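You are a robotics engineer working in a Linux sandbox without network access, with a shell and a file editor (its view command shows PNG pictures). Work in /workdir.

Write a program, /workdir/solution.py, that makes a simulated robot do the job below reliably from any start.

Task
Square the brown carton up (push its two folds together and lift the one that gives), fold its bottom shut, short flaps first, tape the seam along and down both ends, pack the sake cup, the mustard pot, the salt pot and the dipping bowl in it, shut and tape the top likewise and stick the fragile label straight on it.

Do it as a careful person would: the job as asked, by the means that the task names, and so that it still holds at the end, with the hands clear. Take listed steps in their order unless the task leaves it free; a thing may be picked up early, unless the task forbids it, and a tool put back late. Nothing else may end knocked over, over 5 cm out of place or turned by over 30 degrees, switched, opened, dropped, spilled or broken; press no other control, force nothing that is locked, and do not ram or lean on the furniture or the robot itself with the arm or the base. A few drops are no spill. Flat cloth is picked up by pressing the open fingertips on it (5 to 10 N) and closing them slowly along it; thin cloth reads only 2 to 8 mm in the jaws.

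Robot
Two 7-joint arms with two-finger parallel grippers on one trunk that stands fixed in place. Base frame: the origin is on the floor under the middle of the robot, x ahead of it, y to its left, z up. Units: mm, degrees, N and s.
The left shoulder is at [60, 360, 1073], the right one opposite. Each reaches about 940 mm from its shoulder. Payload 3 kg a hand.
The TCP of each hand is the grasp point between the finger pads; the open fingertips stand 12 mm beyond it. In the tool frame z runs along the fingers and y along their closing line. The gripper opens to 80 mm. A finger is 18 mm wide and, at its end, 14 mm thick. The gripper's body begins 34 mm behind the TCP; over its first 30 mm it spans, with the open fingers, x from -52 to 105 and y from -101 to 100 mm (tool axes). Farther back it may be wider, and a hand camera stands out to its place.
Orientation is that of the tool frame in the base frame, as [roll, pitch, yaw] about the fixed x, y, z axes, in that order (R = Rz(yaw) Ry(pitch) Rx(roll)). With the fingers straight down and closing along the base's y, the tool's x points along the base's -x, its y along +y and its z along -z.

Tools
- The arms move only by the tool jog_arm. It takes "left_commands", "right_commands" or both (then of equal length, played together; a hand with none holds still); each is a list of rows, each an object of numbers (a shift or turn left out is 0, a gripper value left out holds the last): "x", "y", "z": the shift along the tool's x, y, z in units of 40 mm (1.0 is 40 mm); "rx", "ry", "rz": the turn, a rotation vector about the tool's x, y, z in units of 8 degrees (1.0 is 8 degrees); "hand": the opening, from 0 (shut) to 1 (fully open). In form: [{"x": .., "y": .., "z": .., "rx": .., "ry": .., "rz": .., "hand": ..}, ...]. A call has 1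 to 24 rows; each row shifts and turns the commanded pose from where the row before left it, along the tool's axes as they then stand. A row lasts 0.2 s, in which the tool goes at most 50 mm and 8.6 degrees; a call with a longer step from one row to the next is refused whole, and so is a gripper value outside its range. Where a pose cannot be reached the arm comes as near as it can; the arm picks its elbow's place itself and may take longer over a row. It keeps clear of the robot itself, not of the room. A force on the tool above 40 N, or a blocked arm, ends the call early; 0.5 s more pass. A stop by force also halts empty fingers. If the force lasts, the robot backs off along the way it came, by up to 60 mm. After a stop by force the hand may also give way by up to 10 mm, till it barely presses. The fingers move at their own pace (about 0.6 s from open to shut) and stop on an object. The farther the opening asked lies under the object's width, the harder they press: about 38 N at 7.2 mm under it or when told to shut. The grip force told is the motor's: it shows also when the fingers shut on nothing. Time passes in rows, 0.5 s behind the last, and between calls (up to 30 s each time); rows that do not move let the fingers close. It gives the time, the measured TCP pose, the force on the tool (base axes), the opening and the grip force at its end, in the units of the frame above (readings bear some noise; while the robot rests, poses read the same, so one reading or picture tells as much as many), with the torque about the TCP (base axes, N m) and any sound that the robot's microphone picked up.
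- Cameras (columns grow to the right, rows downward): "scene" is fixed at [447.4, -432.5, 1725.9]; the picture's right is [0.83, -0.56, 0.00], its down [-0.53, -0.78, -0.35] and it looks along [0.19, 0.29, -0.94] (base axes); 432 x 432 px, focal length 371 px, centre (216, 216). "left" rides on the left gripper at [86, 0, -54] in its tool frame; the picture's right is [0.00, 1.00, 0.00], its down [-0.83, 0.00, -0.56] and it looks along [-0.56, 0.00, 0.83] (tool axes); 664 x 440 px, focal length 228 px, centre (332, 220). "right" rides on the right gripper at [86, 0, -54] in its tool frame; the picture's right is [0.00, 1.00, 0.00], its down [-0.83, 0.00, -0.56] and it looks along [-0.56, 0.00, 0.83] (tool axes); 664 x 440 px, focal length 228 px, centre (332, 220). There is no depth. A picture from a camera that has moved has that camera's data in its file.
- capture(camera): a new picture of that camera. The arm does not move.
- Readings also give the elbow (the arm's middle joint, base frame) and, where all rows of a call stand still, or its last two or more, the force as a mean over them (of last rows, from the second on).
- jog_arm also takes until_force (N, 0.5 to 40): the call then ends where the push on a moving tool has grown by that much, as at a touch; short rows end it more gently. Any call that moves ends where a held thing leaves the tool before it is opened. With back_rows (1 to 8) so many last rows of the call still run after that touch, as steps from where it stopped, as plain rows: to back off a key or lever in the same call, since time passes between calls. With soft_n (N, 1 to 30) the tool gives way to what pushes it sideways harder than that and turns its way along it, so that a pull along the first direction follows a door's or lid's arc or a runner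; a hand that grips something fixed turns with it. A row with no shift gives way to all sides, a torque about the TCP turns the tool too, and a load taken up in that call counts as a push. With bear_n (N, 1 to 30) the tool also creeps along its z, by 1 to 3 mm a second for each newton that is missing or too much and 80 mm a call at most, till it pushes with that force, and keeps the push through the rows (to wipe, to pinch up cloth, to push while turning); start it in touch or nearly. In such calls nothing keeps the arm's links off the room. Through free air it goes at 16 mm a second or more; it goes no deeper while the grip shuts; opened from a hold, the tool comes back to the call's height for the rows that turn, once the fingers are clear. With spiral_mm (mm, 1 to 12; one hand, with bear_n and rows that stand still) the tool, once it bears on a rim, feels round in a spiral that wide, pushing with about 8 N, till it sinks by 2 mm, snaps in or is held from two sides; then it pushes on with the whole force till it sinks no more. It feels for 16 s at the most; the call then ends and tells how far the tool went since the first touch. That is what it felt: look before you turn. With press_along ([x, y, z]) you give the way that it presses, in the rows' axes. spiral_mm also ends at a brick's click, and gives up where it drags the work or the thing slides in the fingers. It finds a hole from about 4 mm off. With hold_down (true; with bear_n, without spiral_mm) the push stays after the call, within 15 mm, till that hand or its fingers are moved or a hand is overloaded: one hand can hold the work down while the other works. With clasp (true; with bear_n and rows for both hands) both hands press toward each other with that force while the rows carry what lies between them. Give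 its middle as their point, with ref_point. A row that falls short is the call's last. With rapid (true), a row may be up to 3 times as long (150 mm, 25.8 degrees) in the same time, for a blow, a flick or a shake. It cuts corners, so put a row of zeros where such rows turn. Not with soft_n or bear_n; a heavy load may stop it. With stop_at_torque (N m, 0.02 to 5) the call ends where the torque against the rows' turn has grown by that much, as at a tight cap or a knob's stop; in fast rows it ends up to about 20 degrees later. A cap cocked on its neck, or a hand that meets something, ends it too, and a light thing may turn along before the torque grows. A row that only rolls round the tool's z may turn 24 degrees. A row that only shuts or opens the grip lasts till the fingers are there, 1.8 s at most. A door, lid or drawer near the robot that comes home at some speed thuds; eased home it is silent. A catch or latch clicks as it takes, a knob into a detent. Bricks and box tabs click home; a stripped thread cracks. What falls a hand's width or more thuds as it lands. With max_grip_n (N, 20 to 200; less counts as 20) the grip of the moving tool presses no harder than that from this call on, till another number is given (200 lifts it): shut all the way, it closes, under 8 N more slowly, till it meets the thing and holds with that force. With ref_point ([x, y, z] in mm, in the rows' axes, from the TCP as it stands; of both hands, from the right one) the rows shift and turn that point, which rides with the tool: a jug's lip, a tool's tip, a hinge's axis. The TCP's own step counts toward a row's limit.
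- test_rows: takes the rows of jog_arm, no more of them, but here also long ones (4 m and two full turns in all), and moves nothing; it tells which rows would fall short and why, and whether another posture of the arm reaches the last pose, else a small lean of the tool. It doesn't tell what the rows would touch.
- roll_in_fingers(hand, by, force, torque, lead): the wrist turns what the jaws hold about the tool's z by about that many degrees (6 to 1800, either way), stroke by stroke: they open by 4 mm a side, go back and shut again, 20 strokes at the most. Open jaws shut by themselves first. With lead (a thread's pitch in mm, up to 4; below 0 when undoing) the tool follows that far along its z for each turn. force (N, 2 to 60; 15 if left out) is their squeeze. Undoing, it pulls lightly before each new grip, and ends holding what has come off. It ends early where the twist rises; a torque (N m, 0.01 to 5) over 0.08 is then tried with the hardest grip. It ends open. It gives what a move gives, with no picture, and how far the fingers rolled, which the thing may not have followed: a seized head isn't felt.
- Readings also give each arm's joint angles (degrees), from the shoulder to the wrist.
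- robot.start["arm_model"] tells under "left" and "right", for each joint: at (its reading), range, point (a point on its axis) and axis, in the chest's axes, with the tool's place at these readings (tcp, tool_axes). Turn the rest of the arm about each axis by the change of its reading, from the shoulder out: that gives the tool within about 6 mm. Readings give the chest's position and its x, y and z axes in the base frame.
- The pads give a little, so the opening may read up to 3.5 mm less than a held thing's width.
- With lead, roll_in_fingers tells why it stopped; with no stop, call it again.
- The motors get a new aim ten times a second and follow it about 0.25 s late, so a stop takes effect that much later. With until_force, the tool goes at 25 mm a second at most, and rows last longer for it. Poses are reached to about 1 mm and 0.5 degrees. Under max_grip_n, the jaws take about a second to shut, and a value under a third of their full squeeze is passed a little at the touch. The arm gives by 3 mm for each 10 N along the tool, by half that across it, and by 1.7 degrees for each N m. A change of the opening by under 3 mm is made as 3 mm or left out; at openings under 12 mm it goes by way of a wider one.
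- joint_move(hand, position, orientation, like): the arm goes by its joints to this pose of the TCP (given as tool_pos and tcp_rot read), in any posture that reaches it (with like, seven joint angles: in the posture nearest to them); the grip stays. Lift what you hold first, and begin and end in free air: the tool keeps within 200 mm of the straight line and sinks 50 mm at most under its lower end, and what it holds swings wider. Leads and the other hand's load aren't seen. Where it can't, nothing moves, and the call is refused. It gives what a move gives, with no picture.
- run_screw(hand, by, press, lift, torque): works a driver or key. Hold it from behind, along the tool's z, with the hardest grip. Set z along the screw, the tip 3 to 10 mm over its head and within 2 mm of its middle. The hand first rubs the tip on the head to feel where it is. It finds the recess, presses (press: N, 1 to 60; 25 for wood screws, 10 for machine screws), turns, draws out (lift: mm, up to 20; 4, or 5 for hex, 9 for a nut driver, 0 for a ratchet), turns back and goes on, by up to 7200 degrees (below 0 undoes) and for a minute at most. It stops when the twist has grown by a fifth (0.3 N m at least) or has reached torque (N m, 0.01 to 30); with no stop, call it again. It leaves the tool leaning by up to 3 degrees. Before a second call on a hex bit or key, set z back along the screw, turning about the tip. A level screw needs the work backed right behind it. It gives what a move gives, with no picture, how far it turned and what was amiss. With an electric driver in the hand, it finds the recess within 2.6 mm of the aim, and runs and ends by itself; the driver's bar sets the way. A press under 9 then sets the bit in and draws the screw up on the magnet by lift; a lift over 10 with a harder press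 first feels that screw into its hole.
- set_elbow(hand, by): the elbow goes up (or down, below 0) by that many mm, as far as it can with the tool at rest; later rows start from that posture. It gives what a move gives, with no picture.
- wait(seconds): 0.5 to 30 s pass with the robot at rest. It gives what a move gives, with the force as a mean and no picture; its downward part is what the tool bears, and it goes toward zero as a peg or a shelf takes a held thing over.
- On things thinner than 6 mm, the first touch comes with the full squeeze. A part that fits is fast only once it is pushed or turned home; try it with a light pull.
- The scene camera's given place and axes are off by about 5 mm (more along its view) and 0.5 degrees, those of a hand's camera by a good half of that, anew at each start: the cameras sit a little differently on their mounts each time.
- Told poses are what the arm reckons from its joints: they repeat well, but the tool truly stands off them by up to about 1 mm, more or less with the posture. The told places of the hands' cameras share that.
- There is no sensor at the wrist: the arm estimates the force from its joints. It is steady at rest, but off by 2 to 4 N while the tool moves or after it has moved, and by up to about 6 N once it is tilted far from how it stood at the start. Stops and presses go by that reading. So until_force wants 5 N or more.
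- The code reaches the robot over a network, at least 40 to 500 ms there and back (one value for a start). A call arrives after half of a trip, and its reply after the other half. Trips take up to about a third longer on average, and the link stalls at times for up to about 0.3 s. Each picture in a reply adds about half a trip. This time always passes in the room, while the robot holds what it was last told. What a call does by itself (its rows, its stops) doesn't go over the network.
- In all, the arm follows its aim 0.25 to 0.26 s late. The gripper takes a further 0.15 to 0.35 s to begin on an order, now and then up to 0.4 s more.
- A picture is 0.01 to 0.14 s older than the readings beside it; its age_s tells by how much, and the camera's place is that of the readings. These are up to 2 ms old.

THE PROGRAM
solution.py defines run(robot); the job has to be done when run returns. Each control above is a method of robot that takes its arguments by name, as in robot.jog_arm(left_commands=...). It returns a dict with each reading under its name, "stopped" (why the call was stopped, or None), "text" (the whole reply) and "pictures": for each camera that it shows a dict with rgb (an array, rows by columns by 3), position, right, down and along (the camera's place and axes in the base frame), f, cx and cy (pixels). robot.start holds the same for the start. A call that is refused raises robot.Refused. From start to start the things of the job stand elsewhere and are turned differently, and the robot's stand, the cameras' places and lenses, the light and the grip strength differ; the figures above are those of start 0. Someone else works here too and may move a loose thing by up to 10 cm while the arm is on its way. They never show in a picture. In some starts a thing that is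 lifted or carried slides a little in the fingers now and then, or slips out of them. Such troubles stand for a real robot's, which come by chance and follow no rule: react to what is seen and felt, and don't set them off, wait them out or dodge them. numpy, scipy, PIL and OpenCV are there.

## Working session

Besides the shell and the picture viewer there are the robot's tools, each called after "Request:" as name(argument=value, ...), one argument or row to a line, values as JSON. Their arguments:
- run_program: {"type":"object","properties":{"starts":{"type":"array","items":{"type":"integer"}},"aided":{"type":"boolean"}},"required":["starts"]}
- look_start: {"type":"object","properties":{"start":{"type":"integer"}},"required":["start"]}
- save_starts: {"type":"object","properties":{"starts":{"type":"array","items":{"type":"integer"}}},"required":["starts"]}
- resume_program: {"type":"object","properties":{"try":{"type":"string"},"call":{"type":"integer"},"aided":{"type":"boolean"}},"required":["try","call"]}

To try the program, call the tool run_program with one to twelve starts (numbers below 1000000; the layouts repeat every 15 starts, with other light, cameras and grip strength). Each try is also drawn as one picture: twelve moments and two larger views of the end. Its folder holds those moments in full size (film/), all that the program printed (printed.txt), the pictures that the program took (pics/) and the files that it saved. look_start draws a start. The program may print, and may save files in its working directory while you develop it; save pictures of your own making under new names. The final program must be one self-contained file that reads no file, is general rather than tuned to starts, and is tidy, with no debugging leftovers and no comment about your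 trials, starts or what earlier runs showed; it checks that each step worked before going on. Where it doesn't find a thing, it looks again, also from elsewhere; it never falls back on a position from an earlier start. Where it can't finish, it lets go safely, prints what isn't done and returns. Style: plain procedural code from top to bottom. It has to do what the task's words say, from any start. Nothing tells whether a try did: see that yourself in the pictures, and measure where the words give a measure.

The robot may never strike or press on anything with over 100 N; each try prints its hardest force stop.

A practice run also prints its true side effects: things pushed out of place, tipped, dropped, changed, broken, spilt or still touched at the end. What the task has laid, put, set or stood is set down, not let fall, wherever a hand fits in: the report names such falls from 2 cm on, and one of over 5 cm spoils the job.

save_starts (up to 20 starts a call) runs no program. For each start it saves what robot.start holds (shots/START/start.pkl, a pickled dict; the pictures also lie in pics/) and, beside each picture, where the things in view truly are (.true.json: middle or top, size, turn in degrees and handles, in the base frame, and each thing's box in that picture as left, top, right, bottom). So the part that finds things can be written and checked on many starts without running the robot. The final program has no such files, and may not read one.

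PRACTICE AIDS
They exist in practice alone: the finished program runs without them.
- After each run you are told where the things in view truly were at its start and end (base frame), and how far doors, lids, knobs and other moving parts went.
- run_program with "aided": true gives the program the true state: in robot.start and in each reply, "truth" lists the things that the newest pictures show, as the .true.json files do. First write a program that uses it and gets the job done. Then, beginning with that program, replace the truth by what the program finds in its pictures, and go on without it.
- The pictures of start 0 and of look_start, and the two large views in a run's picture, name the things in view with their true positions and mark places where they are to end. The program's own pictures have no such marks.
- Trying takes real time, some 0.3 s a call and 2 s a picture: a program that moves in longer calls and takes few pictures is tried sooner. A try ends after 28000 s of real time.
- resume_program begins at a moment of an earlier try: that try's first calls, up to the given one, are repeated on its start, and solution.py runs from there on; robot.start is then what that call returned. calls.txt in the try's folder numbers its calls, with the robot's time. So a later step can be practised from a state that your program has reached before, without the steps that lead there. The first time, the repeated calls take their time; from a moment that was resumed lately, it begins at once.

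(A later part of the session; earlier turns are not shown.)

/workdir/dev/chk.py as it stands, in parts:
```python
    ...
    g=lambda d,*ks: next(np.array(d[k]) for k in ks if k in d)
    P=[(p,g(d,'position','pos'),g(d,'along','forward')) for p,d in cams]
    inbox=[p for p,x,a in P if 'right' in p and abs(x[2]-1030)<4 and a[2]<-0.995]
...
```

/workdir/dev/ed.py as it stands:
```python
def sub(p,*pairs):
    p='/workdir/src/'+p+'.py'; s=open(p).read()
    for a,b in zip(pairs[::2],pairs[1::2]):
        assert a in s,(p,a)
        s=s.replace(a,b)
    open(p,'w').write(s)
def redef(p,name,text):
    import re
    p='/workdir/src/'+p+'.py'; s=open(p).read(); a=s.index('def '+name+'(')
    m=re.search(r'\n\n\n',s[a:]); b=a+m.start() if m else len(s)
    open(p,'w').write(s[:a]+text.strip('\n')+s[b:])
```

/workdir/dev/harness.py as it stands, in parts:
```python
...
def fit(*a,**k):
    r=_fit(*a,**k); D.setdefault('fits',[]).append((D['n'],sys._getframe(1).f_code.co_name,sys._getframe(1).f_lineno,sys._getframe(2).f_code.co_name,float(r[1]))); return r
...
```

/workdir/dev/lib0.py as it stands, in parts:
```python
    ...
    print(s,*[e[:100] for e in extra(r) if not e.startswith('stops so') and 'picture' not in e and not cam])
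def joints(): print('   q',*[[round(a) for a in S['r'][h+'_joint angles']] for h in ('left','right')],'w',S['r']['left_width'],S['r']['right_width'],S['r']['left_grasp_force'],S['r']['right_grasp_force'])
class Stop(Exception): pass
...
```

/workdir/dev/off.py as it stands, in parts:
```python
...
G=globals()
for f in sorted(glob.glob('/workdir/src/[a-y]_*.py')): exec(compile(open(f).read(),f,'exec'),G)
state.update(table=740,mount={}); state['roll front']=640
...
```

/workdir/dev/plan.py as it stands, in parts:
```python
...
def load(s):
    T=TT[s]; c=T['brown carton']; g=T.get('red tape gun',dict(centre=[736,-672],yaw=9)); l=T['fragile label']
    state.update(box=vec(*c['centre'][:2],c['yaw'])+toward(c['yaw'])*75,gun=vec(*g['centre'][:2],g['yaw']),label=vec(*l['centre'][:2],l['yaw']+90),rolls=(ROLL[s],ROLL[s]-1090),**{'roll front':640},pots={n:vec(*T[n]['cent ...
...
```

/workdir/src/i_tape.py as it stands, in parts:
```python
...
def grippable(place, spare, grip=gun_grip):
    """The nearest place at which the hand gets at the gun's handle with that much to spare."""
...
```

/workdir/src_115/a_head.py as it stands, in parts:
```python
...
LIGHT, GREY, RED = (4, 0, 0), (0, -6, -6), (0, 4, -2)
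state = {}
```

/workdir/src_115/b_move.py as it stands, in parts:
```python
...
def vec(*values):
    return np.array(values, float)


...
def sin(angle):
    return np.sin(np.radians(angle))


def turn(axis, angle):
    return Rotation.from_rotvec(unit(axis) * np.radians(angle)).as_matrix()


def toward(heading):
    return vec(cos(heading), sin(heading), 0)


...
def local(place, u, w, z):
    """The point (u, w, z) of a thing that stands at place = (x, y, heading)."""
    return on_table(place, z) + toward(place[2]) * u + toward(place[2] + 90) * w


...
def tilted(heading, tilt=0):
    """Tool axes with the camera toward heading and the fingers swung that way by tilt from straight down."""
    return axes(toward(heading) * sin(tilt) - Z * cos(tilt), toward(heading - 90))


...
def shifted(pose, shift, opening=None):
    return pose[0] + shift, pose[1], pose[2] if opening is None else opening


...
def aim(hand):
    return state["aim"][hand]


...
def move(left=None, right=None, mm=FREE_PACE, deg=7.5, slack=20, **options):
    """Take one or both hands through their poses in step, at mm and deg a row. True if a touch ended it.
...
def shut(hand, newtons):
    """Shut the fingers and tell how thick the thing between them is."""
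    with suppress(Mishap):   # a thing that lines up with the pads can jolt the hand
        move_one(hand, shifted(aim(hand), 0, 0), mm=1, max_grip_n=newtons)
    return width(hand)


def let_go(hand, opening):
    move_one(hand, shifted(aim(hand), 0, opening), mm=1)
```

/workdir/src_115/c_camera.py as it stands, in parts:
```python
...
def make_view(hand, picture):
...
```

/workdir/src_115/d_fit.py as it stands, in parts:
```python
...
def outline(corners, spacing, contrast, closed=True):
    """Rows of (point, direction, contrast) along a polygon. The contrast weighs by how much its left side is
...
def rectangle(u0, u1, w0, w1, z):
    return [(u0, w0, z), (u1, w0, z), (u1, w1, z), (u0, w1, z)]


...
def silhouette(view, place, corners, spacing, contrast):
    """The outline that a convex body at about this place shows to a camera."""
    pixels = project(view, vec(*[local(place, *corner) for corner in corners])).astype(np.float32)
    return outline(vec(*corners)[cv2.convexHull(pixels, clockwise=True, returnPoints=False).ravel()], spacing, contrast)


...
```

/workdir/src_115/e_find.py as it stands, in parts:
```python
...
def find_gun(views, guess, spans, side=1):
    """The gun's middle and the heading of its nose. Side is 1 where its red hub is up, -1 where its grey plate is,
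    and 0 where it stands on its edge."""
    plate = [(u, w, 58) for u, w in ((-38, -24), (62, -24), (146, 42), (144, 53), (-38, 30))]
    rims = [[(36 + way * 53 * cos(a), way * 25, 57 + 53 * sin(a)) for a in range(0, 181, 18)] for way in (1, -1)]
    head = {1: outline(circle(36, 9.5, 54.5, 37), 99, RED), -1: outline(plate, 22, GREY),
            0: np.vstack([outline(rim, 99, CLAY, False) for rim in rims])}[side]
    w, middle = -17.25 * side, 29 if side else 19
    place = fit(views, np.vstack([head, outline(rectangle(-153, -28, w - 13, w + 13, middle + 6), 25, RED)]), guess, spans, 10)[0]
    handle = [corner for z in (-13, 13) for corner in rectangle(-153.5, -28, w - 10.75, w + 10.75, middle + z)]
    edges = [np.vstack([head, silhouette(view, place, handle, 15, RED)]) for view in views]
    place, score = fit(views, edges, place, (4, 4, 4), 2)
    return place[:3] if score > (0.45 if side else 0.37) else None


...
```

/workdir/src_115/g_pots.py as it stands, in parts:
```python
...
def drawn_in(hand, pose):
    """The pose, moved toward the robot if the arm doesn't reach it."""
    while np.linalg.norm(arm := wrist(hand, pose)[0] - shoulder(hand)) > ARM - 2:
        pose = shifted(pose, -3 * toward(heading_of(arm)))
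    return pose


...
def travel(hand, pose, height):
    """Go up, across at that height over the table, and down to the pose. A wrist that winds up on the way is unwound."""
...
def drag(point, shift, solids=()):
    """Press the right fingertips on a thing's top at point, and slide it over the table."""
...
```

View /workdir/v/a.png

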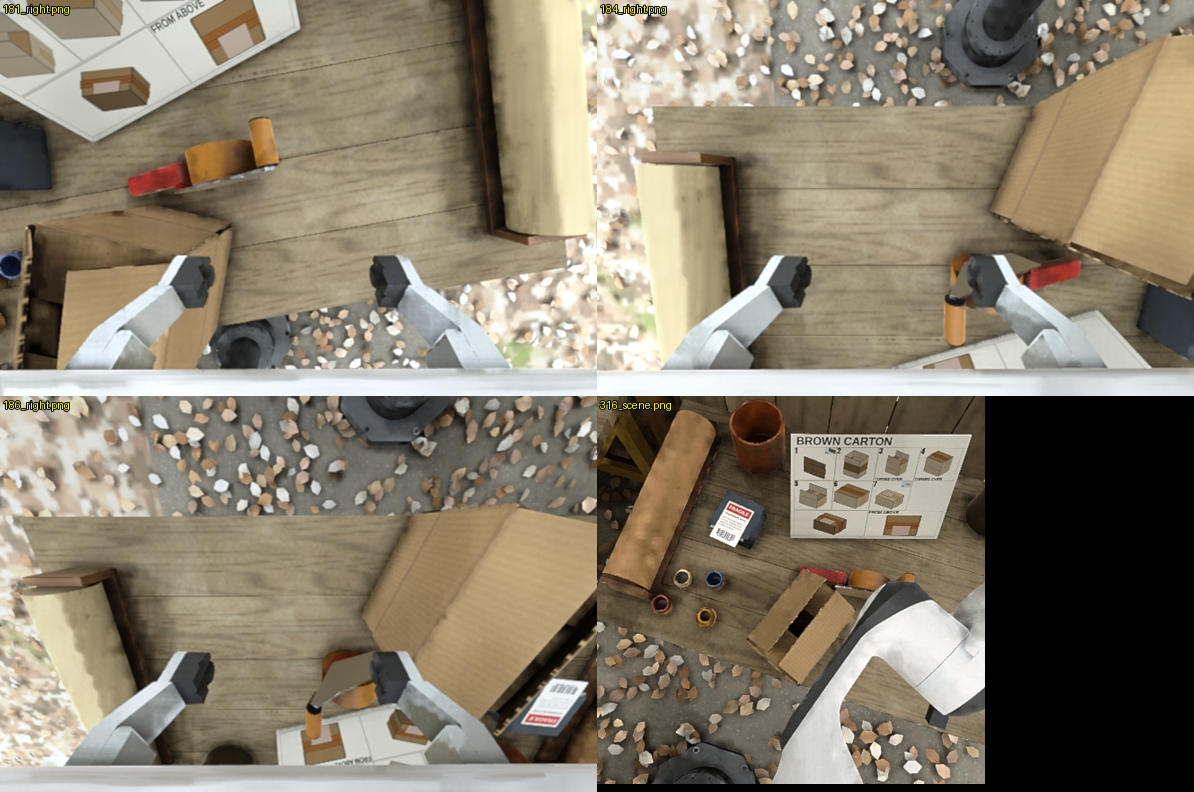

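```bash
cd /workdir/dev && cat x_blk.py | head -14; grep -n "SAVED\|FIRST\|ONLY" harness.py | cut -c1-190; python3 - <<'EOF'
from ed import sub
sub('e_find', 'def find_gun(views, guess, spans, side=1):', 'def find_gun(views, guess, spans, side=1, pitch=0):')
sub('e_find', 'and 0 where it stands on its edge."""', 'and 0 where it stands on its edge; on its roll, the nose then points up by pitch."""\n    def handle(half, z):\n        corners = rectangle(-153.5, -28, -17.25 * side - half, -17.25 * side + half, (29 if side else 19) + z)\n        return [(u, w, level + (u + 130) * sin(pitch)) for u, w, level in corners]\n')
sub('e_find', '''    w, middle = -17.25 * side, 29 if side else 19
    place = fit(views, np.vstack([head, outline(rectangle(-153, -28, w - 13, w + 13, middle + 6), 25, RED)]), guess, spans, 10)[0]
    handle = [corner for z in (-13, 13) for corner in rectangle(-153.5, -28, w - 10.75, w + 10.75, middle + z)]
    edges = [np.vstack([head, silhouette(view, place, handle, 15, RED)]) for view in views]
''', '''    place = fit(views, np.vstack([head, outline(handle(13, 6), 25, RED)]), guess, spans, 10)[0]
    edges = [np.vstack([head, silhouette(view, place, handle(10.75, -13) + handle(10.75, 13), 15, RED)]) for view in views]
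''')
sub('i_tape', '''        for side in (1, -1, 0):
            place = find_gun(views, (770, -400, 35), (250, 290, 180), side)''', '''        for side, pitch in ((1, 0), (-1, 0), (0, 0), (0, 20)):
            place = find_gun(views, (770, -400, 35), (250, 290, 180), side, pitch)''')
EOF
cat > gt.py <<'EOF'
import glob,json,pickle,numpy as np,time
from PIL import Image
src=''.join(open(f).read() for f in sorted(glob.glob('/workdir/src/[a-y]_*.py'))).replace("return place[:3] if score > (0.45 if side else 0.37) else None","return place[:3].round(), round(float(score),2)")
exec(src)
d=pickle.load(open('/workdir/runs/116_start175/at_tape_bottom.pkl','rb')); print(list(d))
st=next(v for v in d.values() if isinstance(v,dict) and 'table' in v); state.update(st)
def view(p):
    c=json.load(open(p[:-4]+'.json')); pic={k:np.array(v) for k,v in c.items()}; pic['rgb']=np.array(Image.open(p).convert('RGB'))
    r,dn,al=pic['right'],pic['down'],pic['along']; R=np.column_stack([-0.83*dn-0.56*al,r,-0.56*dn+0.83*al]); U,_,V=np.linalg.svd(R); R=U@V
    state['reading']={'right_tool_pos':pic['position']-R@vec(86,0,-54),'right_tcp_rot':Rotation.from_matrix(R).as_euler('xyz',degrees=True),'right_width':80}
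    return make_view('right',pic)
for ns in ((181,184,186),(211,214,216)):
    V=[view(f'/workdir/runs/116_start175/pics/{n}_right.png') for n in ns]
    for a in ((1,0),(-1,0),(0,0),(0,20)): print(a,find_gun(V,(770,-400,35),(250,290,180),*a))
EOF
python3 gt.py
```

```text
_take=take_gun
def take_gun(top):
    if not state.get('blk'):
        state['blk']=True
        state['aim']={h:measured(h) for h in HANDS}
        state['taken at']['right']=gun_grip(grippable(state['gun home'],8)); raise Mishap('right','x')
    return _take(top)
70:    if SAVED: d=min((pickle.loads(base64.b64decode(x)) for x in SAVED),key=lambda d:sum(np.linalg.norm(d.get('now',d['aim'])[h][0]-measured(h)[0])*(1 if h=='right' or 'now' in d else .1) 
73:        for n in (ONLY or names[names.index(FIRST or names[0]):names.index(LAST or names[-1])+1]):
['heard', 'mount', 'taken at', 'shifted', 'aim', 'table', 'box', 'card', 'gun', 'label', 'pots', 'rolls', 'gun home', 'roll front', 'keep out', 'standing', 'n', 'now']Traceback (most recent call last):
  File "/workdir/dev/gt.py", line 6, in <module>
    st=next(v for v in d.values() if isinstance(v,dict) and 'table' in v); state.update(st)
StopIteration
```

```bash
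cd /workdir/dev && sed -i "s/^st=next.*/state.update(d)/; s/; print(list(d))//" gt.py && python3 gt.py; sed -n 66,80p harness.py | cut -c1-260
```

```text
(1, 0) (array([ 885., -179.,  189.]), 0.14)
(-1, 0) (array([ 963., -112.,   43.]), 0.23)
(0, 0) (array([ 847., -277.,  -89.]), 0.33)
(0, 20) (array([ 847., -278.,  -89.]), 0.46)
(1, 0) (array([ 878., -172.,  195.]), 0.15)
(-1, 0) (array([ 963., -113.,   43.]), 0.23)
(0, 0) (array([ 846., -274.,  -88.]), 0.33)
(0, 20) (array([ 847., -278.,  -89.]), 0.46)
def run(robot):
    import time; say('t0',time.time())
    state.update(robot=robot,reading=robot.start,heard='',mount={}); state['taken at']={}; state['shifted']=[]
    state['aim']={h:measured(h) for h in HANDS}
    if SAVED: d=min((pickle.loads(base64.b64decode(x)) for x in SAVED),key=lambda d:sum(np.linalg.norm(d.get('now',d['aim'])[h][0]-measured(h)[0])*(1 if h=='right' or 'now' in d else .1) for h in HANDS)); say('picked',d['n']); D['n']=d.pop('n'); state.update(d
    names=[s.__name__ for s in STEPS]
    try:
        for n in (ONLY or names[names.index(FIRST or names[0]):names.index(LAST or names[-1])+1]):
            pickle.dump(dict({k:v for k,v in state.items() if k not in('robot','reading')},n=D['n'],now={h:measured(h) for h in HANDS}),open(f'at_{n}.pkl','wb'))
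            say('==',n,D['n']); globals()[n]()
        pickle.dump(dict({k:v for k,v in state.items() if k not in('robot','reading')},n=D['n'],now={h:measured(h) for h in HANDS}),open(f'at_end.pkl','wb'))
        print('OK to',n,D['n'])
    except Exception as e:
        print('FAILED in',n,D['n'],repr(e)[:200]); say(' '.join(f'{f.name}:{f.lineno}' for f in traceback.extract_tb(e.__traceback__)))
        for c in ('left','right','scene'): call('capture',camera=c)
```

```bash
cd /workdir/dev && ./build from=116_start175:tape_bottom last=tape_bottom add=x_blk.py
```

```text
resume 116_start175 call 122
built 1870
```

Request:
resume_program(
  try="116_start175",
  call=143,
  aided=true,
)

```text
start 175: the program ran to its end; ended at 955 s after 170 calls; force stops 0; side effects: none; picture: runs/117_start175/film.png
truly, at the start (base frame, mm): brown carton middle [758.0, -144.0, 742.0], turned -90.0 degrees; sake cup middle [721.0, 102.0, 760.0], turned 0.0 degrees; brown carton inside top [713.0, -144.0, 818.0], turned -90.0 degrees; mustard pot middle [783.0, 21.0, 761.0], turned 158.0 degrees; salt pot middle [767.0, 193.0, 759.0], turned 63.0 degrees; dipping bowl middle [639.0, 199.0, 757.0], turned 67.0 degrees; fragile label middle [898.0, 83.0, 815.0], turned -98.0 degrees; brown carton back bottom flap middle [668.0, -294.0, 751.0], turned to 0.0 degrees (shut 90.0, open 0.0); brown carton front bottom flap middle [669.0, -144.0, 742.0], turned to 0.0 degrees (shut 90.0, open 0.0); brown carton left bottom flap middle [673.0, -114.0, 748.0], turned to 0.0 degrees (shut 90.0, open 0.0); brown carton back wall middle [756.0, -294.0, 751.0], turned to 178.0 degrees (shut 90.0, open 0.0); brown carton left wall middle [758.0, -114.0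, 748.0], turned to 2.0 degrees (shut 90.0, open 0.0); brown carton back top flap middle [845.0, -295.0, 751.0], turned to 0.0 degrees (shut 90.0, open 0.0); brown carton front top flap middle [846.0, -145.0, 742.0], turned to 0.0 degrees (shut 90.0, open 0.0); brown carton left top flap middle [843.0, -115.0, 748.0], turned to 0.0 degrees (shut 90.0, open 0.0)
truly, at the end (base frame, mm): brown carton middle [644.0, -251.0, 866.0], turned -21.0 degrees; sake cup middle [745.0, 84.0, 760.0], turned 0.0 degrees; brown carton inside top [671.0, -179.0, 911.0], turned -21.0 degrees; mustard pot middle [642.0, 71.0, 761.0], turned -7.0 degrees; salt pot middle [723.0, 170.0, 759.0], turned 62.0 degrees; dipping bowl middle [639.0, 199.0, 757.0], turned 67.0 degrees; fragile label middle [898.0, 83.0, 815.0], turned -98.0 degrees; brown carton front bottom flap middle [655.0, -222.0, 940.0], turned to 53.3 degrees (shut 90.0, open 0.0); brown carton right bottom flap middle [739.0, -203.0, 914.0], turned to 89.3 degrees (shut 90.0, open 0.0); brown carton left bottom flap middle [610.0, -157.0, 914.0], turned to 88.8 degrees (shut 90.0, open 0.0); brown carton back bottom flap middle [694.0, -138.0, 940.0], turned to 53.3 degrees (shut 90.0, open 0.0); brown carton front top flap middle [645.0, -251.0, 778.0], turned to 0.8 degrees (shut 90.0, open 0.0); brown carton left wall middle [575.0, -142.0, 866.0], turned to 87.5 degrees (shut 90.0, open 0.0); brown carton back wall middle [705.0, -110.0, 866.0], turned to 92.5 degrees (shut 90.0, open 0.0); red tape gun middle [864.0, -225.0, 789.0], turned -110.0 degrees; brown carton left top flap middle [575.0, -142.0, 782.0], turned to 0.0 degrees (shut 90.0, open 0.0)
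truly, parts that move: brown carton back bottom flap turns from 90 (shut) to 0 (open) degrees: 0 at the start, -2.1 to 90.3 on the way, 53.3 at the end; brown carton front bottom flap turns from 90 (shut) to 0 (open) degrees: 0 at the start, -0.3 to 90.3 on the way, 53.3 at the end; brown carton left bottom flap turns from 90 (shut) to 0 (open) degrees: 0 at the start, 0 to 146.2 on the way, 88.8 at the end; brown carton back wall turns from 90 (shut) to 0 (open) degrees: 178 at the start, 45.4 to 178 on the way, 92.5 at the end; brown carton left wall turns from 90 (shut) to 0 (open) degrees: 2 at the start, 2 to 134.6 on the way, 87.5 at the end; brown carton back top flap turns from 90 (shut) to 0 (open) degrees: 0 at the start, -0.1 to 2 on the way, 1 at the end; brown carton front top flap turns from 90 (shut) to 0 (open) degrees: 0 at the start, -0.7 to 1.1 on the way, 0.8 at the end; brown carton left top flap turns from 90 (shut) to 0 (open) degrees: 0 at the start, 0 to 0 on the way, 0 at the end
FAILED in tape_bottom 289 RuntimeError('the tape gun fell and could not be got back')
```

```bash
cd /workdir && cat src/[a-y]_*.py > solution.py; grep -v "look_from\|recover_gun:3\|-> None" runs/117_start175/log.txt | sed 's/C\[[^]]*\][^ ]* //; s/\(bb\|fb\|lb\|lw\)=[0-9]* \?//g' | cut -c1-150 | head -40
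```

```text
t0 1798859943.5572588
picked 122
== tape_bottom 122
   find_gun [] -> [ 846.5 -279.4  -89.6]
132 drag:8 R[0,-1,1]w40  leaf[1089,-243,873]/-73
133 drag:9 R[0,-1,3]w40 stopped in row 21 (right hand): the force on the tool changed by as much as was asked; the commanded pose now lies on the row'
134 drag:10 R[1,0,1]w40  gun[844,-368,827]/-95t90
135 drag:10 R[0,0,0]w40  croc[1170,-600,824]/-90
136 drag:11 R[0,1,0]w40  
   find_gun [] -> [ 849.1 -347.2  -97.5]
146 drag:8 R[0,0,2]w40  gun[849,-306,805]/-95t90
147 drag:9 R[-1,-1,2]w40 stopped in row 24 (right hand): the force on the tool changed by as much as was asked; the commanded pose now lies on the row
148 drag:10 R[1,-1,0]w40  gun[852,-272,789]/-93t90
149 drag:10 R[0,0,3]w40  
150 drag:11 R[0,0,1]w40  
   find_gun [] -> [ 853.7 -271.5  -92.3]
160 drag:8 R[0,0,2]w40  
161 drag:9 R[2,0,1]w40 stopped in row 7 (right hand): the force on the tool changed by as much as was asked; the commanded pose now lies on the row's 
162 drag:10 R[1,0,2]w40  gun[850,-295,804]/-93t90
163 drag:10 R[0,0,1]w40  gun[852,-258,789]/-93t90
164 drag:10 R[1,-2,1]w40  
   OFF right [1.3 2.  1.5]
165 drag:11 R[0,-1,-1]w40  
   find_gun [] -> [ 853.1 -258.1  -92.8]
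174 drag:8 R[2,0,3]w40  
175 drag:9 R[0,-1,2]w40 stopped in row 7 (right hand): the force on the tool changed by as much as was asked; the commanded pose now lies on the row's
176 drag:10 R[-1,0,2]w40  gun[850,-283,805]/-93t90
177 drag:10 R[0,0,1]w40  gun[852,-240,789]/-93t90
178 drag:10 R[0,0,1]w40  
   OFF right [ 1.3 -2.3 -3.2]
179 drag:11 R[0,-1,2]w40  
   OFF right [ 0.5 -3.1 -3.1]
   OFF right [ 0.5 -3.  -3.1]
   find_gun [] -> [ 854.4 -242.1  -92. ]
188 drag:8 R[0,0,1]w40  
189 drag:8 R[0,0,-1]w40  
190 drag:9 R[0,0,1]w40 stopped in row 22 (right hand): the force on the tool changed by as much as was asked; the commanded pose now lies on the row's
191 drag:10 R[1,-1,2]w40  gun[844,-276,810]/-100t90
192 drag:10 R[1,0,1]w40  gun[864,-240,789]/-112t90
193 drag:10 R[1,-1,1]w40  
```

```bash
cd /workdir/dev && python3 - <<'EOF'
from ed import sub
sub('i_tape', 'def recover_gun():', '''def tip_gun_off_roll(place, goal):
    """On its roll, the gun only rocks when it is dragged. Carry it by the roll's faces and tip it onto its plate."""
    grip = local(place, 36, 0, 92), tilted(place[2] + 180), None
    tipped = local(goal, 36, -30, 96), turn(toward(place[2]), 38) @ grip[1], None
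    travel("right", drawn_in("right", shifted(grip, Z * 45, 80)), 260)
    if not move(right=grip, mm=8, until_force=12) and shut("right", 200) > 40:
        move(right=[shifted(grip, Z * 12), shifted(grip, goal - place + Z * 12), tipped], mm=10, deg=5)
    let_go("right", 80)
    move(right=shifted(aim("right"), -60 * aim("right")[1][:, 2]), mm=10)


def recover_gun():''')
sub('i_tape', '''            if (grippable(place, 3, grip) != place).any():
                drag(local(place, 36, 9.5 * side''', '''            if pitch:
                tip_gun_off_roll(place, grippable(place, 20, grip))
            elif (grippable(place, 3, grip) != place).any():
                drag(local(place, 36, 9.5 * side''')
EOF
./build from=116_start175:tape_bottom last=tape_bottom add=x_blk.py
```

```text
resume 116_start175 call 122
built 1883
```

Request:
resume_program(
  try="116_start175",
  call=143,
  aided=true,
)

```text
start 175: the program ran to its end; ended at 829 s after 156 calls; force stops 0; side effects: none; picture: runs/118_start175/film.png
truly, at the start (base frame, mm): brown carton middle [758.0, -144.0, 742.0], turned -90.0 degrees; sake cup middle [721.0, 102.0, 760.0], turned 0.0 degrees; brown carton inside top [713.0, -144.0, 818.0], turned -90.0 degrees; mustard pot middle [783.0, 21.0, 761.0], turned 158.0 degrees; salt pot middle [767.0, 193.0, 759.0], turned 63.0 degrees; dipping bowl middle [639.0, 199.0, 757.0], turned 67.0 degrees; fragile label middle [898.0, 83.0, 815.0], turned -98.0 degrees; brown carton back bottom flap middle [668.0, -294.0, 751.0], turned to 0.0 degrees (shut 90.0, open 0.0); brown carton front bottom flap middle [669.0, -144.0, 742.0], turned to 0.0 degrees (shut 90.0, open 0.0); brown carton left bottom flap middle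 [673.0, -114.0, 748.0], turned to 0.0 degrees (shut 90.0, open 0.0); brown carton back wall middle [756.0, -294.0, 751.0], turned to 178.0 degrees (shut 90.0, open 0.0); brown carton left wall middle [758.0, -114.0, 748.0], turned to 2.0 degrees (shut 90.0, open 0.0); brown carton back top flap middle [845.0, -295.0, 751.0], turned to 0.0 degrees (shut 90.0, open 0.0); brown carton front top flap middle [846.0, -145.0, 742.0], turned to 0.0 degrees (shut 90.0, open 0.0); brown carton left top flap middle [843.0, -115.0, 748.0], turned to 0.0 degrees (shut 90.0, open 0.0)
truly, at the end (base frame, mm): brown carton middle [646.0, -249.0, 866.0], turned -20.0 degrees; sake cup middle [745.0, 84.0, 760.0], turned 0.0 degrees; brown carton inside top [673.0, -177.0, 911.0], turned -20.0 degrees; mustard pot middle [642.0, 71.0, 761.0], turned -7.0 degrees; salt pot middle [723.0, 170.0, 759.0], turned 62.0 degrees; dipping bowl middle [639.0, 199.0, 757.0], turned 67.0 degrees; fragile label middle [898.0, 83.0, 815.0], turned -98.0 degrees; brown carton left bottom flap middle [610.0, -156.0, 913.0], turned to 90.0 degrees (shut 90.0, open 0.0); brown carton front bottom flap middle [659.0, -213.0, 917.0], turned to 90.2 degrees (shut 90.0, open 0.0); brown carton back bottom flap middle [692.0, -143.0, 917.0], turned to 90.3 degrees (shut 90.0, open 0.0); brown carton left wall middle [575.0, -142.0, 866.0], turned to 87.5 degrees (shut 90.0, open 0.0); brown carton back wall middle [705.0, -107.0, 866.0], turned to 92.5 degrees (shut 90.0, open 0.0); brown carton right bottom flap middle [741.0, -200.0, 913.0], turned to 90.1 degrees (shut 90.0, open 0.0); brown carton right wall middle [776.0, -215.0, 866.0], turned to 87.5 degrees (shut 90.0, open 0.0); brown carton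 front top flap middle [646.0, -249.0, 778.0], turned to 0.4 degrees (shut 90.0, open 0.0); brown carton left top flap middle [575.0, -142.0, 782.0], turned to 0.0 degrees (shut 90.0, open 0.0)
truly, parts that move: brown carton back bottom flap turns from 90 (shut) to 0 (open) degrees: 0 at the start, 0 to 90.3 on the way, 90.3 at the end; brown carton front bottom flap turns from 90 (shut) to 0 (open) degrees: 0 at the start, 0 to 90.3 on the way, 90.2 at the end; brown carton left bottom flap turns from 90 (shut) to 0 (open) degrees: 0 at the start, 0 to 90.1 on the way, 90 at the end; brown carton back wall turns from 90 (shut) to 0 (open) degrees: 178 at the start, 92.3 to 178 on the way, 92.5 at the end; brown carton left wall turns from 90 (shut) to 0 (open) degrees: 2 at the start, 2 to 87.7 on the way, 87.5 at the end; brown carton back top flap turns from 90 (shut) to 0 (open) degrees: 0 at the start, 0 to 2 on the way, 2 at the end; brown carton front top flap turns from 90 (shut) to 0 (open) degrees: 0 at the start, -0.3 to 1.6 on the way, 0.4 at the end; brown carton left top flap turns from 90 (shut) to 0 (open) degrees: 0 at the start, 0 to 0 on the way, 0 at the end
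OK to tape_bottom 278
```

```bash
cd /workdir && cat src/[a-y]_*.py > solution.py; rm -rf src_118; cp -r src src_118; grep "gun\[\|find_gun.*-> \[\|taped\|leaf\|croc" runs/118_start175/log.txt | grep -v "feel_wall\|_strip" | sed 's/C\[[^]]*\][^ ]* //; s/\(bb\|fb\|lb\|lw\)=[0-9]* \?//g; s/stopped in row.*one//' | cut -c1-110 | head -36; grep -c "" runs/118_start175/log.txt
```

```text
123 recover_gun:3 R[-1,-3,0]w56  bowl[639,199,757] labe[898,83,815]/-98 gun[845,-278,789]/-89t90 cup[745,84,76
   find_gun [] -> [ 846.2 -275.2  -88.9]
132 tip_gun_off_roll:4 R[0,-1,1]w80  leaf[1089,-243,873]/-73
134 tip_gun_off_roll:5 R[0,-2,0]w54  gun[848,-278,789]/-88t90
135 tip_gun_off_roll:6 R[0,0,-4]w54  gun[818,-489,801]/-88t90 croc[1170,-600,824]/-90
136 tip_gun_off_roll:6 R[0,-2,-5]w54  gun[804,-557,803]/-102t52
137 tip_gun_off_roll:7 R[-2,-1,0]w80  gun[801,-555,792]/-103t49
138 tip_gun_off_roll:8 R[-2,-2,-1]w80  gun[718,-542,769]/-104
   find_gun [] -> [ 718.7 -542.3 -103.9]
150 grip_handle:2 R[0,-1,1]w22  gun[718,-541,769]/-104
151 grip_handle:2 R[-1,-2,1]w22  gun[718,-542,769]/-104
152 right_gun:7 R[-1,-1,-4]w22  gun[736,-471,931]/-103t65
153 right_gun:7 R[-1,-1,-3]w22  gun[907,-497,906]/0t66
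154 right_gun:7 R[-2,-2,1]w22  gun[748,-498,855]/-1t39
155 right_gun:7 R[0,-1,4]w22  gun[712,-497,772]/0t4
156 recover_gun:3 R[0,0,1]w56  gun[709,-497,769]/0
   find_gun [] -> [ 710.2 -497.8    0.6]
   find_gun [] -> [ 709.5 -497.4    0.4]
177 grip_handle:2 R[0,0,1]w22  gun[710,-496,769]/1
178 grip_handle:2 R[0,0,0]w22  gun[709,-497,769]/0
180 take_gun:16 R[2,-1,-2]w22  gun[709,-497,804]/1
181 carry_gun:12 R[-2,-1,-1]w0  SLID red tape gun [ 30.6 -24.7  50.6] stop gun[708,-497,769]/-6
   find_gun [] -> [ 709.3 -498.1   -5.3]
   find_gun [] -> [ 708.9 -497.5   -5.6]
206 grip_handle:2 R[1,-1,2]w22  gun[709,-497,769]/-6
207 grip_handle:2 R[0,-1,2]w22  gun[709,-496,769]/-6
209 take_gun:16 R[1,-1,-3]w22  gun[708,-497,804]/-6
210 carry_gun:12 R[-4,0,-5]w22  gun[783,-421,919]/-44t82
211 carry_gun:12 R[-2,-1,-2]w22  gun[849,-244,1021]/-23t90
212 handle_pixels:1 cap right gun[849,-243,1021]/-23t90
213 carry_gun:12 R[-3,0,-4]w22  SLID red tape gun [-12.2   1.    9.5] stop gun[807,-513,880]/-19t55
214 carry_gun:12 R[1,-2,-3]w22  gun[769,-591,798]/34t7
215 lay_gun:2 R[0,-2,-2]w22 stopped in row 21 (right hand): the force on the tool changed by as much as was as
   find_gun [] -> [ 770.5 -590.8   34.8]
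223 grip_handle:2 R[1,-1,0]w22  gun[769,-590,769]/34
226 take_gun:16 R[0,0,-4]w22  gun[769,-590,804]/35
192
```

```bash
cd /workdir && cat src/[a-y]_*.py > solution.py && python3 - <<'EOF'
import ast,re,collections
s=open('solution.py').read(); t=ast.parse(s)
names=collections.Counter(n.id for n in ast.walk(t) if isinstance(n,ast.Name) and isinstance(n.ctx,ast.Load))
defs=[n.name for n in ast.walk(t) if isinstance(n,(ast.FunctionDef,ast.ClassDef))]+[x.id for n in t.body if isinstance(n,ast.Assign) for x in ast.walk(n) if isinstance(x,ast.Name) and isinstance(x.ctx,ast.Store)]
print('unused',[d for d in defs if not names[d]], 'longest',max(map(len,s.splitlines())),'lines',s.count('\n'))
print(re.findall(r'.*\b(?:print|open|truth|pickle)\(.*',s))
EOF
sed -n '/^def find_gun/,/^def find_label/p' solution.py
```

```text
unused ['run'] longest 130 lines 1789
['            print(f"Stopped by {problem!r}. Not done:", ", ".join(left.__name__.replace("_", " ") for left in STEPS[index:]))', '    print("The carton is packed, taped and labelled.")']
def find_gun(views, guess, spans, side=1, pitch=0):
    """The gun's middle and the heading of its nose. Side is 1 where its red hub is up, -1 where its grey plate is,
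    and 0 where it stands on its edge; on its roll, the nose then points up by pitch."""
    def handle(half, z):
        corners = rectangle(-153.5, -28, -17.25 * side - half, -17.25 * side + half, (29 if side else 19) + z)
        return [(u, w, level + (u + 130) * sin(pitch)) for u, w, level in corners]

    plate = [(u, w, 58) for u, w in ((-38, -24), (62, -24), (146, 42), (144, 53), (-38, 30))]
    rims = [[(36 + way * 53 * cos(a), way * 25, 57 + 53 * sin(a)) for a in range(0, 181, 18)] for way in (1, -1)]
    head = {1: outline(circle(36, 9.5, 54.5, 37), 99, RED), -1: outline(plate, 22, GREY),
            0: np.vstack([outline(rim, 99, CLAY, False) for rim in rims])}[side]
    place = fit(views, np.vstack([head, outline(handle(13, 6), 25, RED)]), guess, spans, 10)[0]
    edges = [np.vstack([head, silhouette(view, place, handle(10.75, -13) + handle(10.75, 13), 15, RED)]) for view in views]
    place, score = fit(views, edges, place, (4, 4, 4), 2)
    return place[:3] if score > (0.45 if side else 0.37) else None


def find_label(views, guess, spans, height=FEEDER):
```

Request:
run_program(
  starts=[183,184,185,186,187,188,189,190,191,192,193,194],
)

```text
start 183: the program ran to its end; ended at 1228 s after 417 calls; force stops 0; side effects: none; picture: runs/119_start183/film.png
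truly, at the start (base frame, mm): brown carton middle [712.0, -45.0, 742.0], turned -81.0 degrees; sake cup middle [661.0, 130.0, 760.0], turned 135.0 degrees; brown carton inside top [668.0, -52.0, 818.0], turned -81.0 degrees; mustard pot middle [667.0, 344.0, 761.0], turned -2.0 degrees; salt pot middle [657.0, 258.0, 759.0], turned -162.0 degrees; dipping bowl middle [762.0, 151.0, 757.0], turned 83.0 degrees; fragile label middle [864.0, 264.0, 815.0], turned -66.0 degrees; brown carton back bottom flap middle [648.0, -207.0, 751.0], turned to 0.0 degrees (shut 90.0, open 0.0); brown carton back wall middle [736.0, -193.0, 751.0], turned to 178.0 degrees (shut 90.0, open 0.0); brown carton front bottom flap middle [624.0, -59.0, 742.0], turned to 0.0 degrees (shut 90.0, open 0.0); brown carton left bottom flap middle [623.0, -29.0, 748.0], turned to 0.0 degrees (shut 90.0, open 0.0); brown carton left wall middle [707.0, -15.0, 748.0], turned to 2.0 degrees (shut 90.0, open 0.0); brown carton back top flap middle [824.0, -179.0, 751.0], turned to 0.0 degrees (shut 90.0, open 0.0); brown carton front top flap middle [800.0, -31.0, 742.0], turned to 0.0 degrees (shut 90.0, open 0.0); brown carton left top flap middle [791.0, -2.0, 748.0], turned to 0.0 degrees (shut 90.0, open 0.0); red tape gun middle [738.0, -480.0, 769.0], turned 14.0 degrees
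truly, at the end (base frame, mm): brown carton middle [653.0, -247.0, 792.0], turned 160.0 degrees; fragile label middle [689.0, -140.0, 845.0], turned -110.0 degrees; red tape gun middle [739.0, -458.0, 769.0], turned 14.0 degrees; brown carton right top flap middle [612.0, -149.0, 839.0], turned to 89.9 degrees (shut 90.0, open 0.0); brown carton front top flap middle [666.0, -211.0, 843.0], turned to 90.1 degrees (shut 90.0, open 0.0); brown carton back top flap middle [687.0, -137.0, 843.0], turned to 90.2 degrees (shut 90.0, open 0.0); brown carton left top flap middle [740.0, -199.0, 839.0], turned to 89.9 degrees (shut 90.0, open 0.0); brown carton right wall middle [576.0, -137.0, 792.0], turned to 87.5 degrees (shut 90.0, open 0.0); brown carton left wall middle [777.0, -211.0, 792.0], turned to 87.5 degrees (shut 90.0, open 0.0); brown carton back wall middle [700.0, -101.0, 792.0], turned to 92.5 degrees (shut 90.0, open 0.0)
truly, parts that move: brown carton back bottom flap turns from 90 (shut) to 0 (open) degrees: 0 at the start, -2.1 to 90.3 on the way, 90 at the end; brown carton back wall turns from 90 (shut) to 0 (open) degrees: 178 at the start, 45.2 to 178 on the way, 92.5 at the end; brown carton front bottom flap turns from 90 (shut) to 0 (open) degrees: 0 at the start, -0.1 to 90.3 on the way, 90 at the end; brown carton left bottom flap turns from 90 (shut) to 0 (open) degrees: 0 at the start, 0 to 146.3 on the way, 89.7 at the end; brown carton left wall turns from 90 (shut) to 0 (open) degrees: 2 at the start, 2 to 134.8 on the way, 87.5 at the end; brown carton back top flap turns from 90 (shut) to 0 (open) degrees: 0 at the start, -88.2 to 90.3 on the way, 90.2 at the end; brown carton front top flap turns from 90 (shut) to 0 (open) degrees: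 0 at the start, -89.6 to 90.5 on the way, 90.1 at the end; brown carton left top flap turns from 90 (shut) to 0 (open) degrees: 0 at the start, -58.7 to 126.9 on the way, 89.9 at the end
The carton is packed, taped and labelled.

start 184: the program ran to its end; ended at 1187 s after 461 calls; force stops 0; side effects: none; picture: runs/119_start184/film.png
truly, at the start (base frame, mm): brown carton middle [740.0, 25.0, 742.0], turned -90.0 degrees; sake cup middle [583.0, 235.0, 760.0], turned -5.0 degrees; brown carton inside top [695.0, 25.0, 818.0], turned -90.0 degrees; mustard pot middle [771.0, 281.0, 761.0], turned 44.0 degrees; salt pot middle [793.0, 163.0, 759.0], turned -165.0 degrees; dipping bowl middle [798.0, 399.0, 757.0], turned 105.0 degrees; fragile label middle [860.0, 280.0, 815.0], turned -90.0 degrees; brown carton back bottom flap middle [651.0, -125.0, 751.0], turned to 0.0 degrees (shut 90.0, open 0.0); brown carton back wall middle [740.0, -125.0, 751.0], turned to 178.0 degrees (shut 90.0, open 0.0); brown carton front bottom flap middle [651.0, 25.0, 742.0], turned to 0.0 degrees (shut 90.0, open 0.0); brown carton left bottom flap middle [655.0, 55.0, 748.0], turned to 0.0 degrees (shut 90.0, open 0.0); brown carton left wall middle [740.0, 55.0, 748.0], turned to 2.0 degrees (shut 90.0, open 0.0); brown carton back top flap middle [829.0, -125.0, 751.0], turned to 0.0 degrees (shut 90.0, open 0.0); brown carton front top flap middle [829.0, 25.0, 742.0], turned to 0.0 degrees (shut 90.0, open 0.0); brown carton left top flap middle [825.0, 55.0, 748.0], turned to 0.0 degrees (shut 90.0, open 0.0); red tape gun middle [774.0, -391.0, 769.0], turned 10.0 degrees
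truly, at the end (base frame, mm): brown carton middle [650.0, -249.0, 792.0], turned 160.0 degrees; fragile label middle [682.0, -141.0, 845.0], turned -111.0 degrees; red tape gun middle [775.0, -389.0, 769.0], turned 10.0 degrees; brown carton front top flap middle [663.0, -214.0, 843.0], turned to 90.2 degrees (shut 90.0, open 0.0); brown carton left top flap middle [737.0, -201.0, 839.0], turned to 89.9 degrees (shut 90.0, open 0.0); brown carton left wall middle [774.0, -213.0, 792.0], turned to 87.5 degrees (shut 90.0, open 0.0); brown carton right top flap middle [609.0, -151.0, 839.0], turned to 89.9 degrees (shut 90.0, open 0.0); brown carton back top flap middle [684.0, -139.0, 843.0], turned to 90.2 degrees (shut 90.0, open 0.0); brown carton right wall middle [573.0, -139.0, 792.0], turned to 87.5 degrees (shut 90.0, open 0.0); brown carton back wall middle [697.0, -103.0, 792.0], turned to 92.5 degrees (shut 90.0, open 0.0)
truly, parts that move: brown carton back bottom flap turns from 90 (shut) to 0 (open) degrees: 0 at the start, -2.1 to 90.3 on the way, 90 at the end; brown carton back wall turns from 90 (shut) to 0 (open) degrees: 178 at the start, 45.2 to 178 on the way, 92.5 at the end; brown carton front bottom flap turns from 90 (shut) to 0 (open) degrees: 0 at the start, -0.3 to 90.3 on the way, 90 at the end; brown carton left bottom flap turns from 90 (shut) to 0 (open) degrees: 0 at the start, 0 to 147.2 on the way, 89.7 at the end; brown carton left wall turns from 90 (shut) to 0 (open) degrees: 2 at the start, 2 to 134.8 on the way, 87.5 at the end; brown carton back top flap turns from 90 (shut) to 0 (open) degrees: 0 at the start, -88.6 to 90.3 on the way, 90.2 at the end; brown carton front top flap turns from 90 (shut) to 0 (open) degrees: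 0 at the start, -89.2 to 90.5 on the way, 90.2 at the end; brown carton left top flap turns from 90 (shut) to 0 (open) degrees: 0 at the start, -59.4 to 125.6 on the way, 89.9 at the end
The carton is packed, taped and labelled.

start 185: the program ran to its end; ended at 1115 s after 436 calls; force stops 0; side effects: none; picture: runs/119_start185/film.png
truly, at the start (base frame, mm): brown carton middle [692.0, -90.0, 742.0], turned -97.0 degrees; sake cup middle [624.0, 100.0, 760.0], turned -112.0 degrees; brown carton inside top [648.0, -84.0, 818.0], turned -97.0 degrees; mustard pot middle [709.0, 166.0, 761.0], turned 99.0 degrees; salt pot middle [779.0, 75.0, 759.0], turned -42.0 degrees; dipping bowl middle [614.0, 308.0, 757.0], turned 28.0 degrees; fragile label middle [894.0, 219.0, 815.0], turned -106.0 degrees; brown carton back bottom flap middle [586.0, -228.0, 751.0], turned to 0.0 degrees (shut 90.0, open 0.0); brown carton back wall middle [674.0, -239.0, 751.0], turned to 178.0 degrees (shut 90.0, open 0.0); brown carton front bottom flap middle [604.0, -79.0, 742.0], turned to 0.0 degrees (shut 90.0, open 0.0); brown carton left bottom flap middle [611.0, -50.0, 748.0], turned to 0.0 degrees (shut 90.0, open 0.0); brown carton left wall middle [696.0, -60.0, 748.0], turned to 2.0 degrees (shut 90.0, open 0.0); brown carton back top flap middle [763.0, -249.0, 751.0], turned to 0.0 degrees (shut 90.0, open 0.0); brown carton front top flap middle [780.0, -100.0, 742.0], turned to 0.0 degrees (shut 90.0, open 0.0); brown carton left top flap middle [780.0, -70.0, 748.0], turned to 0.0 degrees (shut 90.0, open 0.0); red tape gun middle [771.0, -445.0, 769.0], turned 19.0 degrees
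truly, at the end (base frame, mm): brown carton middle [652.0, -248.0, 792.0], turned 159.0 degrees; fragile label middle [689.0, -141.0, 845.0], turned -111.0 degrees; red tape gun middle [771.0, -446.0, 769.0], turned 19.0 degrees; brown carton front top flap middle [666.0, -213.0, 843.0], turned to 90.2 degrees (shut 90.0, open 0.0); brown carton right top flap middle [613.0, -150.0, 839.0], turned to 89.9 degrees (shut 90.0, open 0.0); brown carton left top flap middle [740.0, -202.0, 839.0], turned to 89.9 degrees (shut 90.0, open 0.0); brown carton back top flap middle [688.0, -139.0, 843.0], turned to 90.3 degrees (shut 90.0, open 0.0); brown carton left wall middle [777.0, -214.0, 792.0], turned to 87.7 degrees (shut 90.0, open 0.0); brown carton right wall middle [577.0, -137.0, 792.0], turned to 87.7 degrees (shut 90.0, open 0.0); brown carton back wall middle [701.0, -103.0, 792.0], turned to 92.3 degrees (shut 90.0, open 0.0)
truly, parts that move: brown carton back bottom flap turns from 90 (shut) to 0 (open) degrees: 0 at the start, -2.1 to 90.3 on the way, 90 at the end; brown carton back wall turns from 90 (shut) to 0 (open) degrees: 178 at the start, 45.8 to 178 on the way, 92.3 at the end; brown carton front bottom flap turns from 90 (shut) to 0 (open) degrees: 0 at the start, -0.2 to 90.3 on the way, 90 at the end; brown carton left bottom flap turns from 90 (shut) to 0 (open) degrees: 0 at the start, 0 to 147 on the way, 89.7 at the end; brown carton left wall turns from 90 (shut) to 0 (open) degrees: 2 at the start, 2 to 134.2 on the way, 87.7 at the end; brown carton back top flap turns from 90 (shut) to 0 (open) degrees: 0 at the start, -87.6 to 90.3 on the way, 90.3 at the end; brown carton front top flap turns from 90 (shut) to 0 (open) degrees: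 0 at the start, -88.6 to 90.5 on the way, 90.2 at the end; brown carton left top flap turns from 90 (shut) to 0 (open) degrees: 0 at the start, -59.8 to 127.4 on the way, 89.9 at the end
The carton is packed, taped and labelled.

start 186: the program ran to its end; ended at 1295 s after 455 calls; force stops 0; side effects: none; picture: runs/119_start186/film.png
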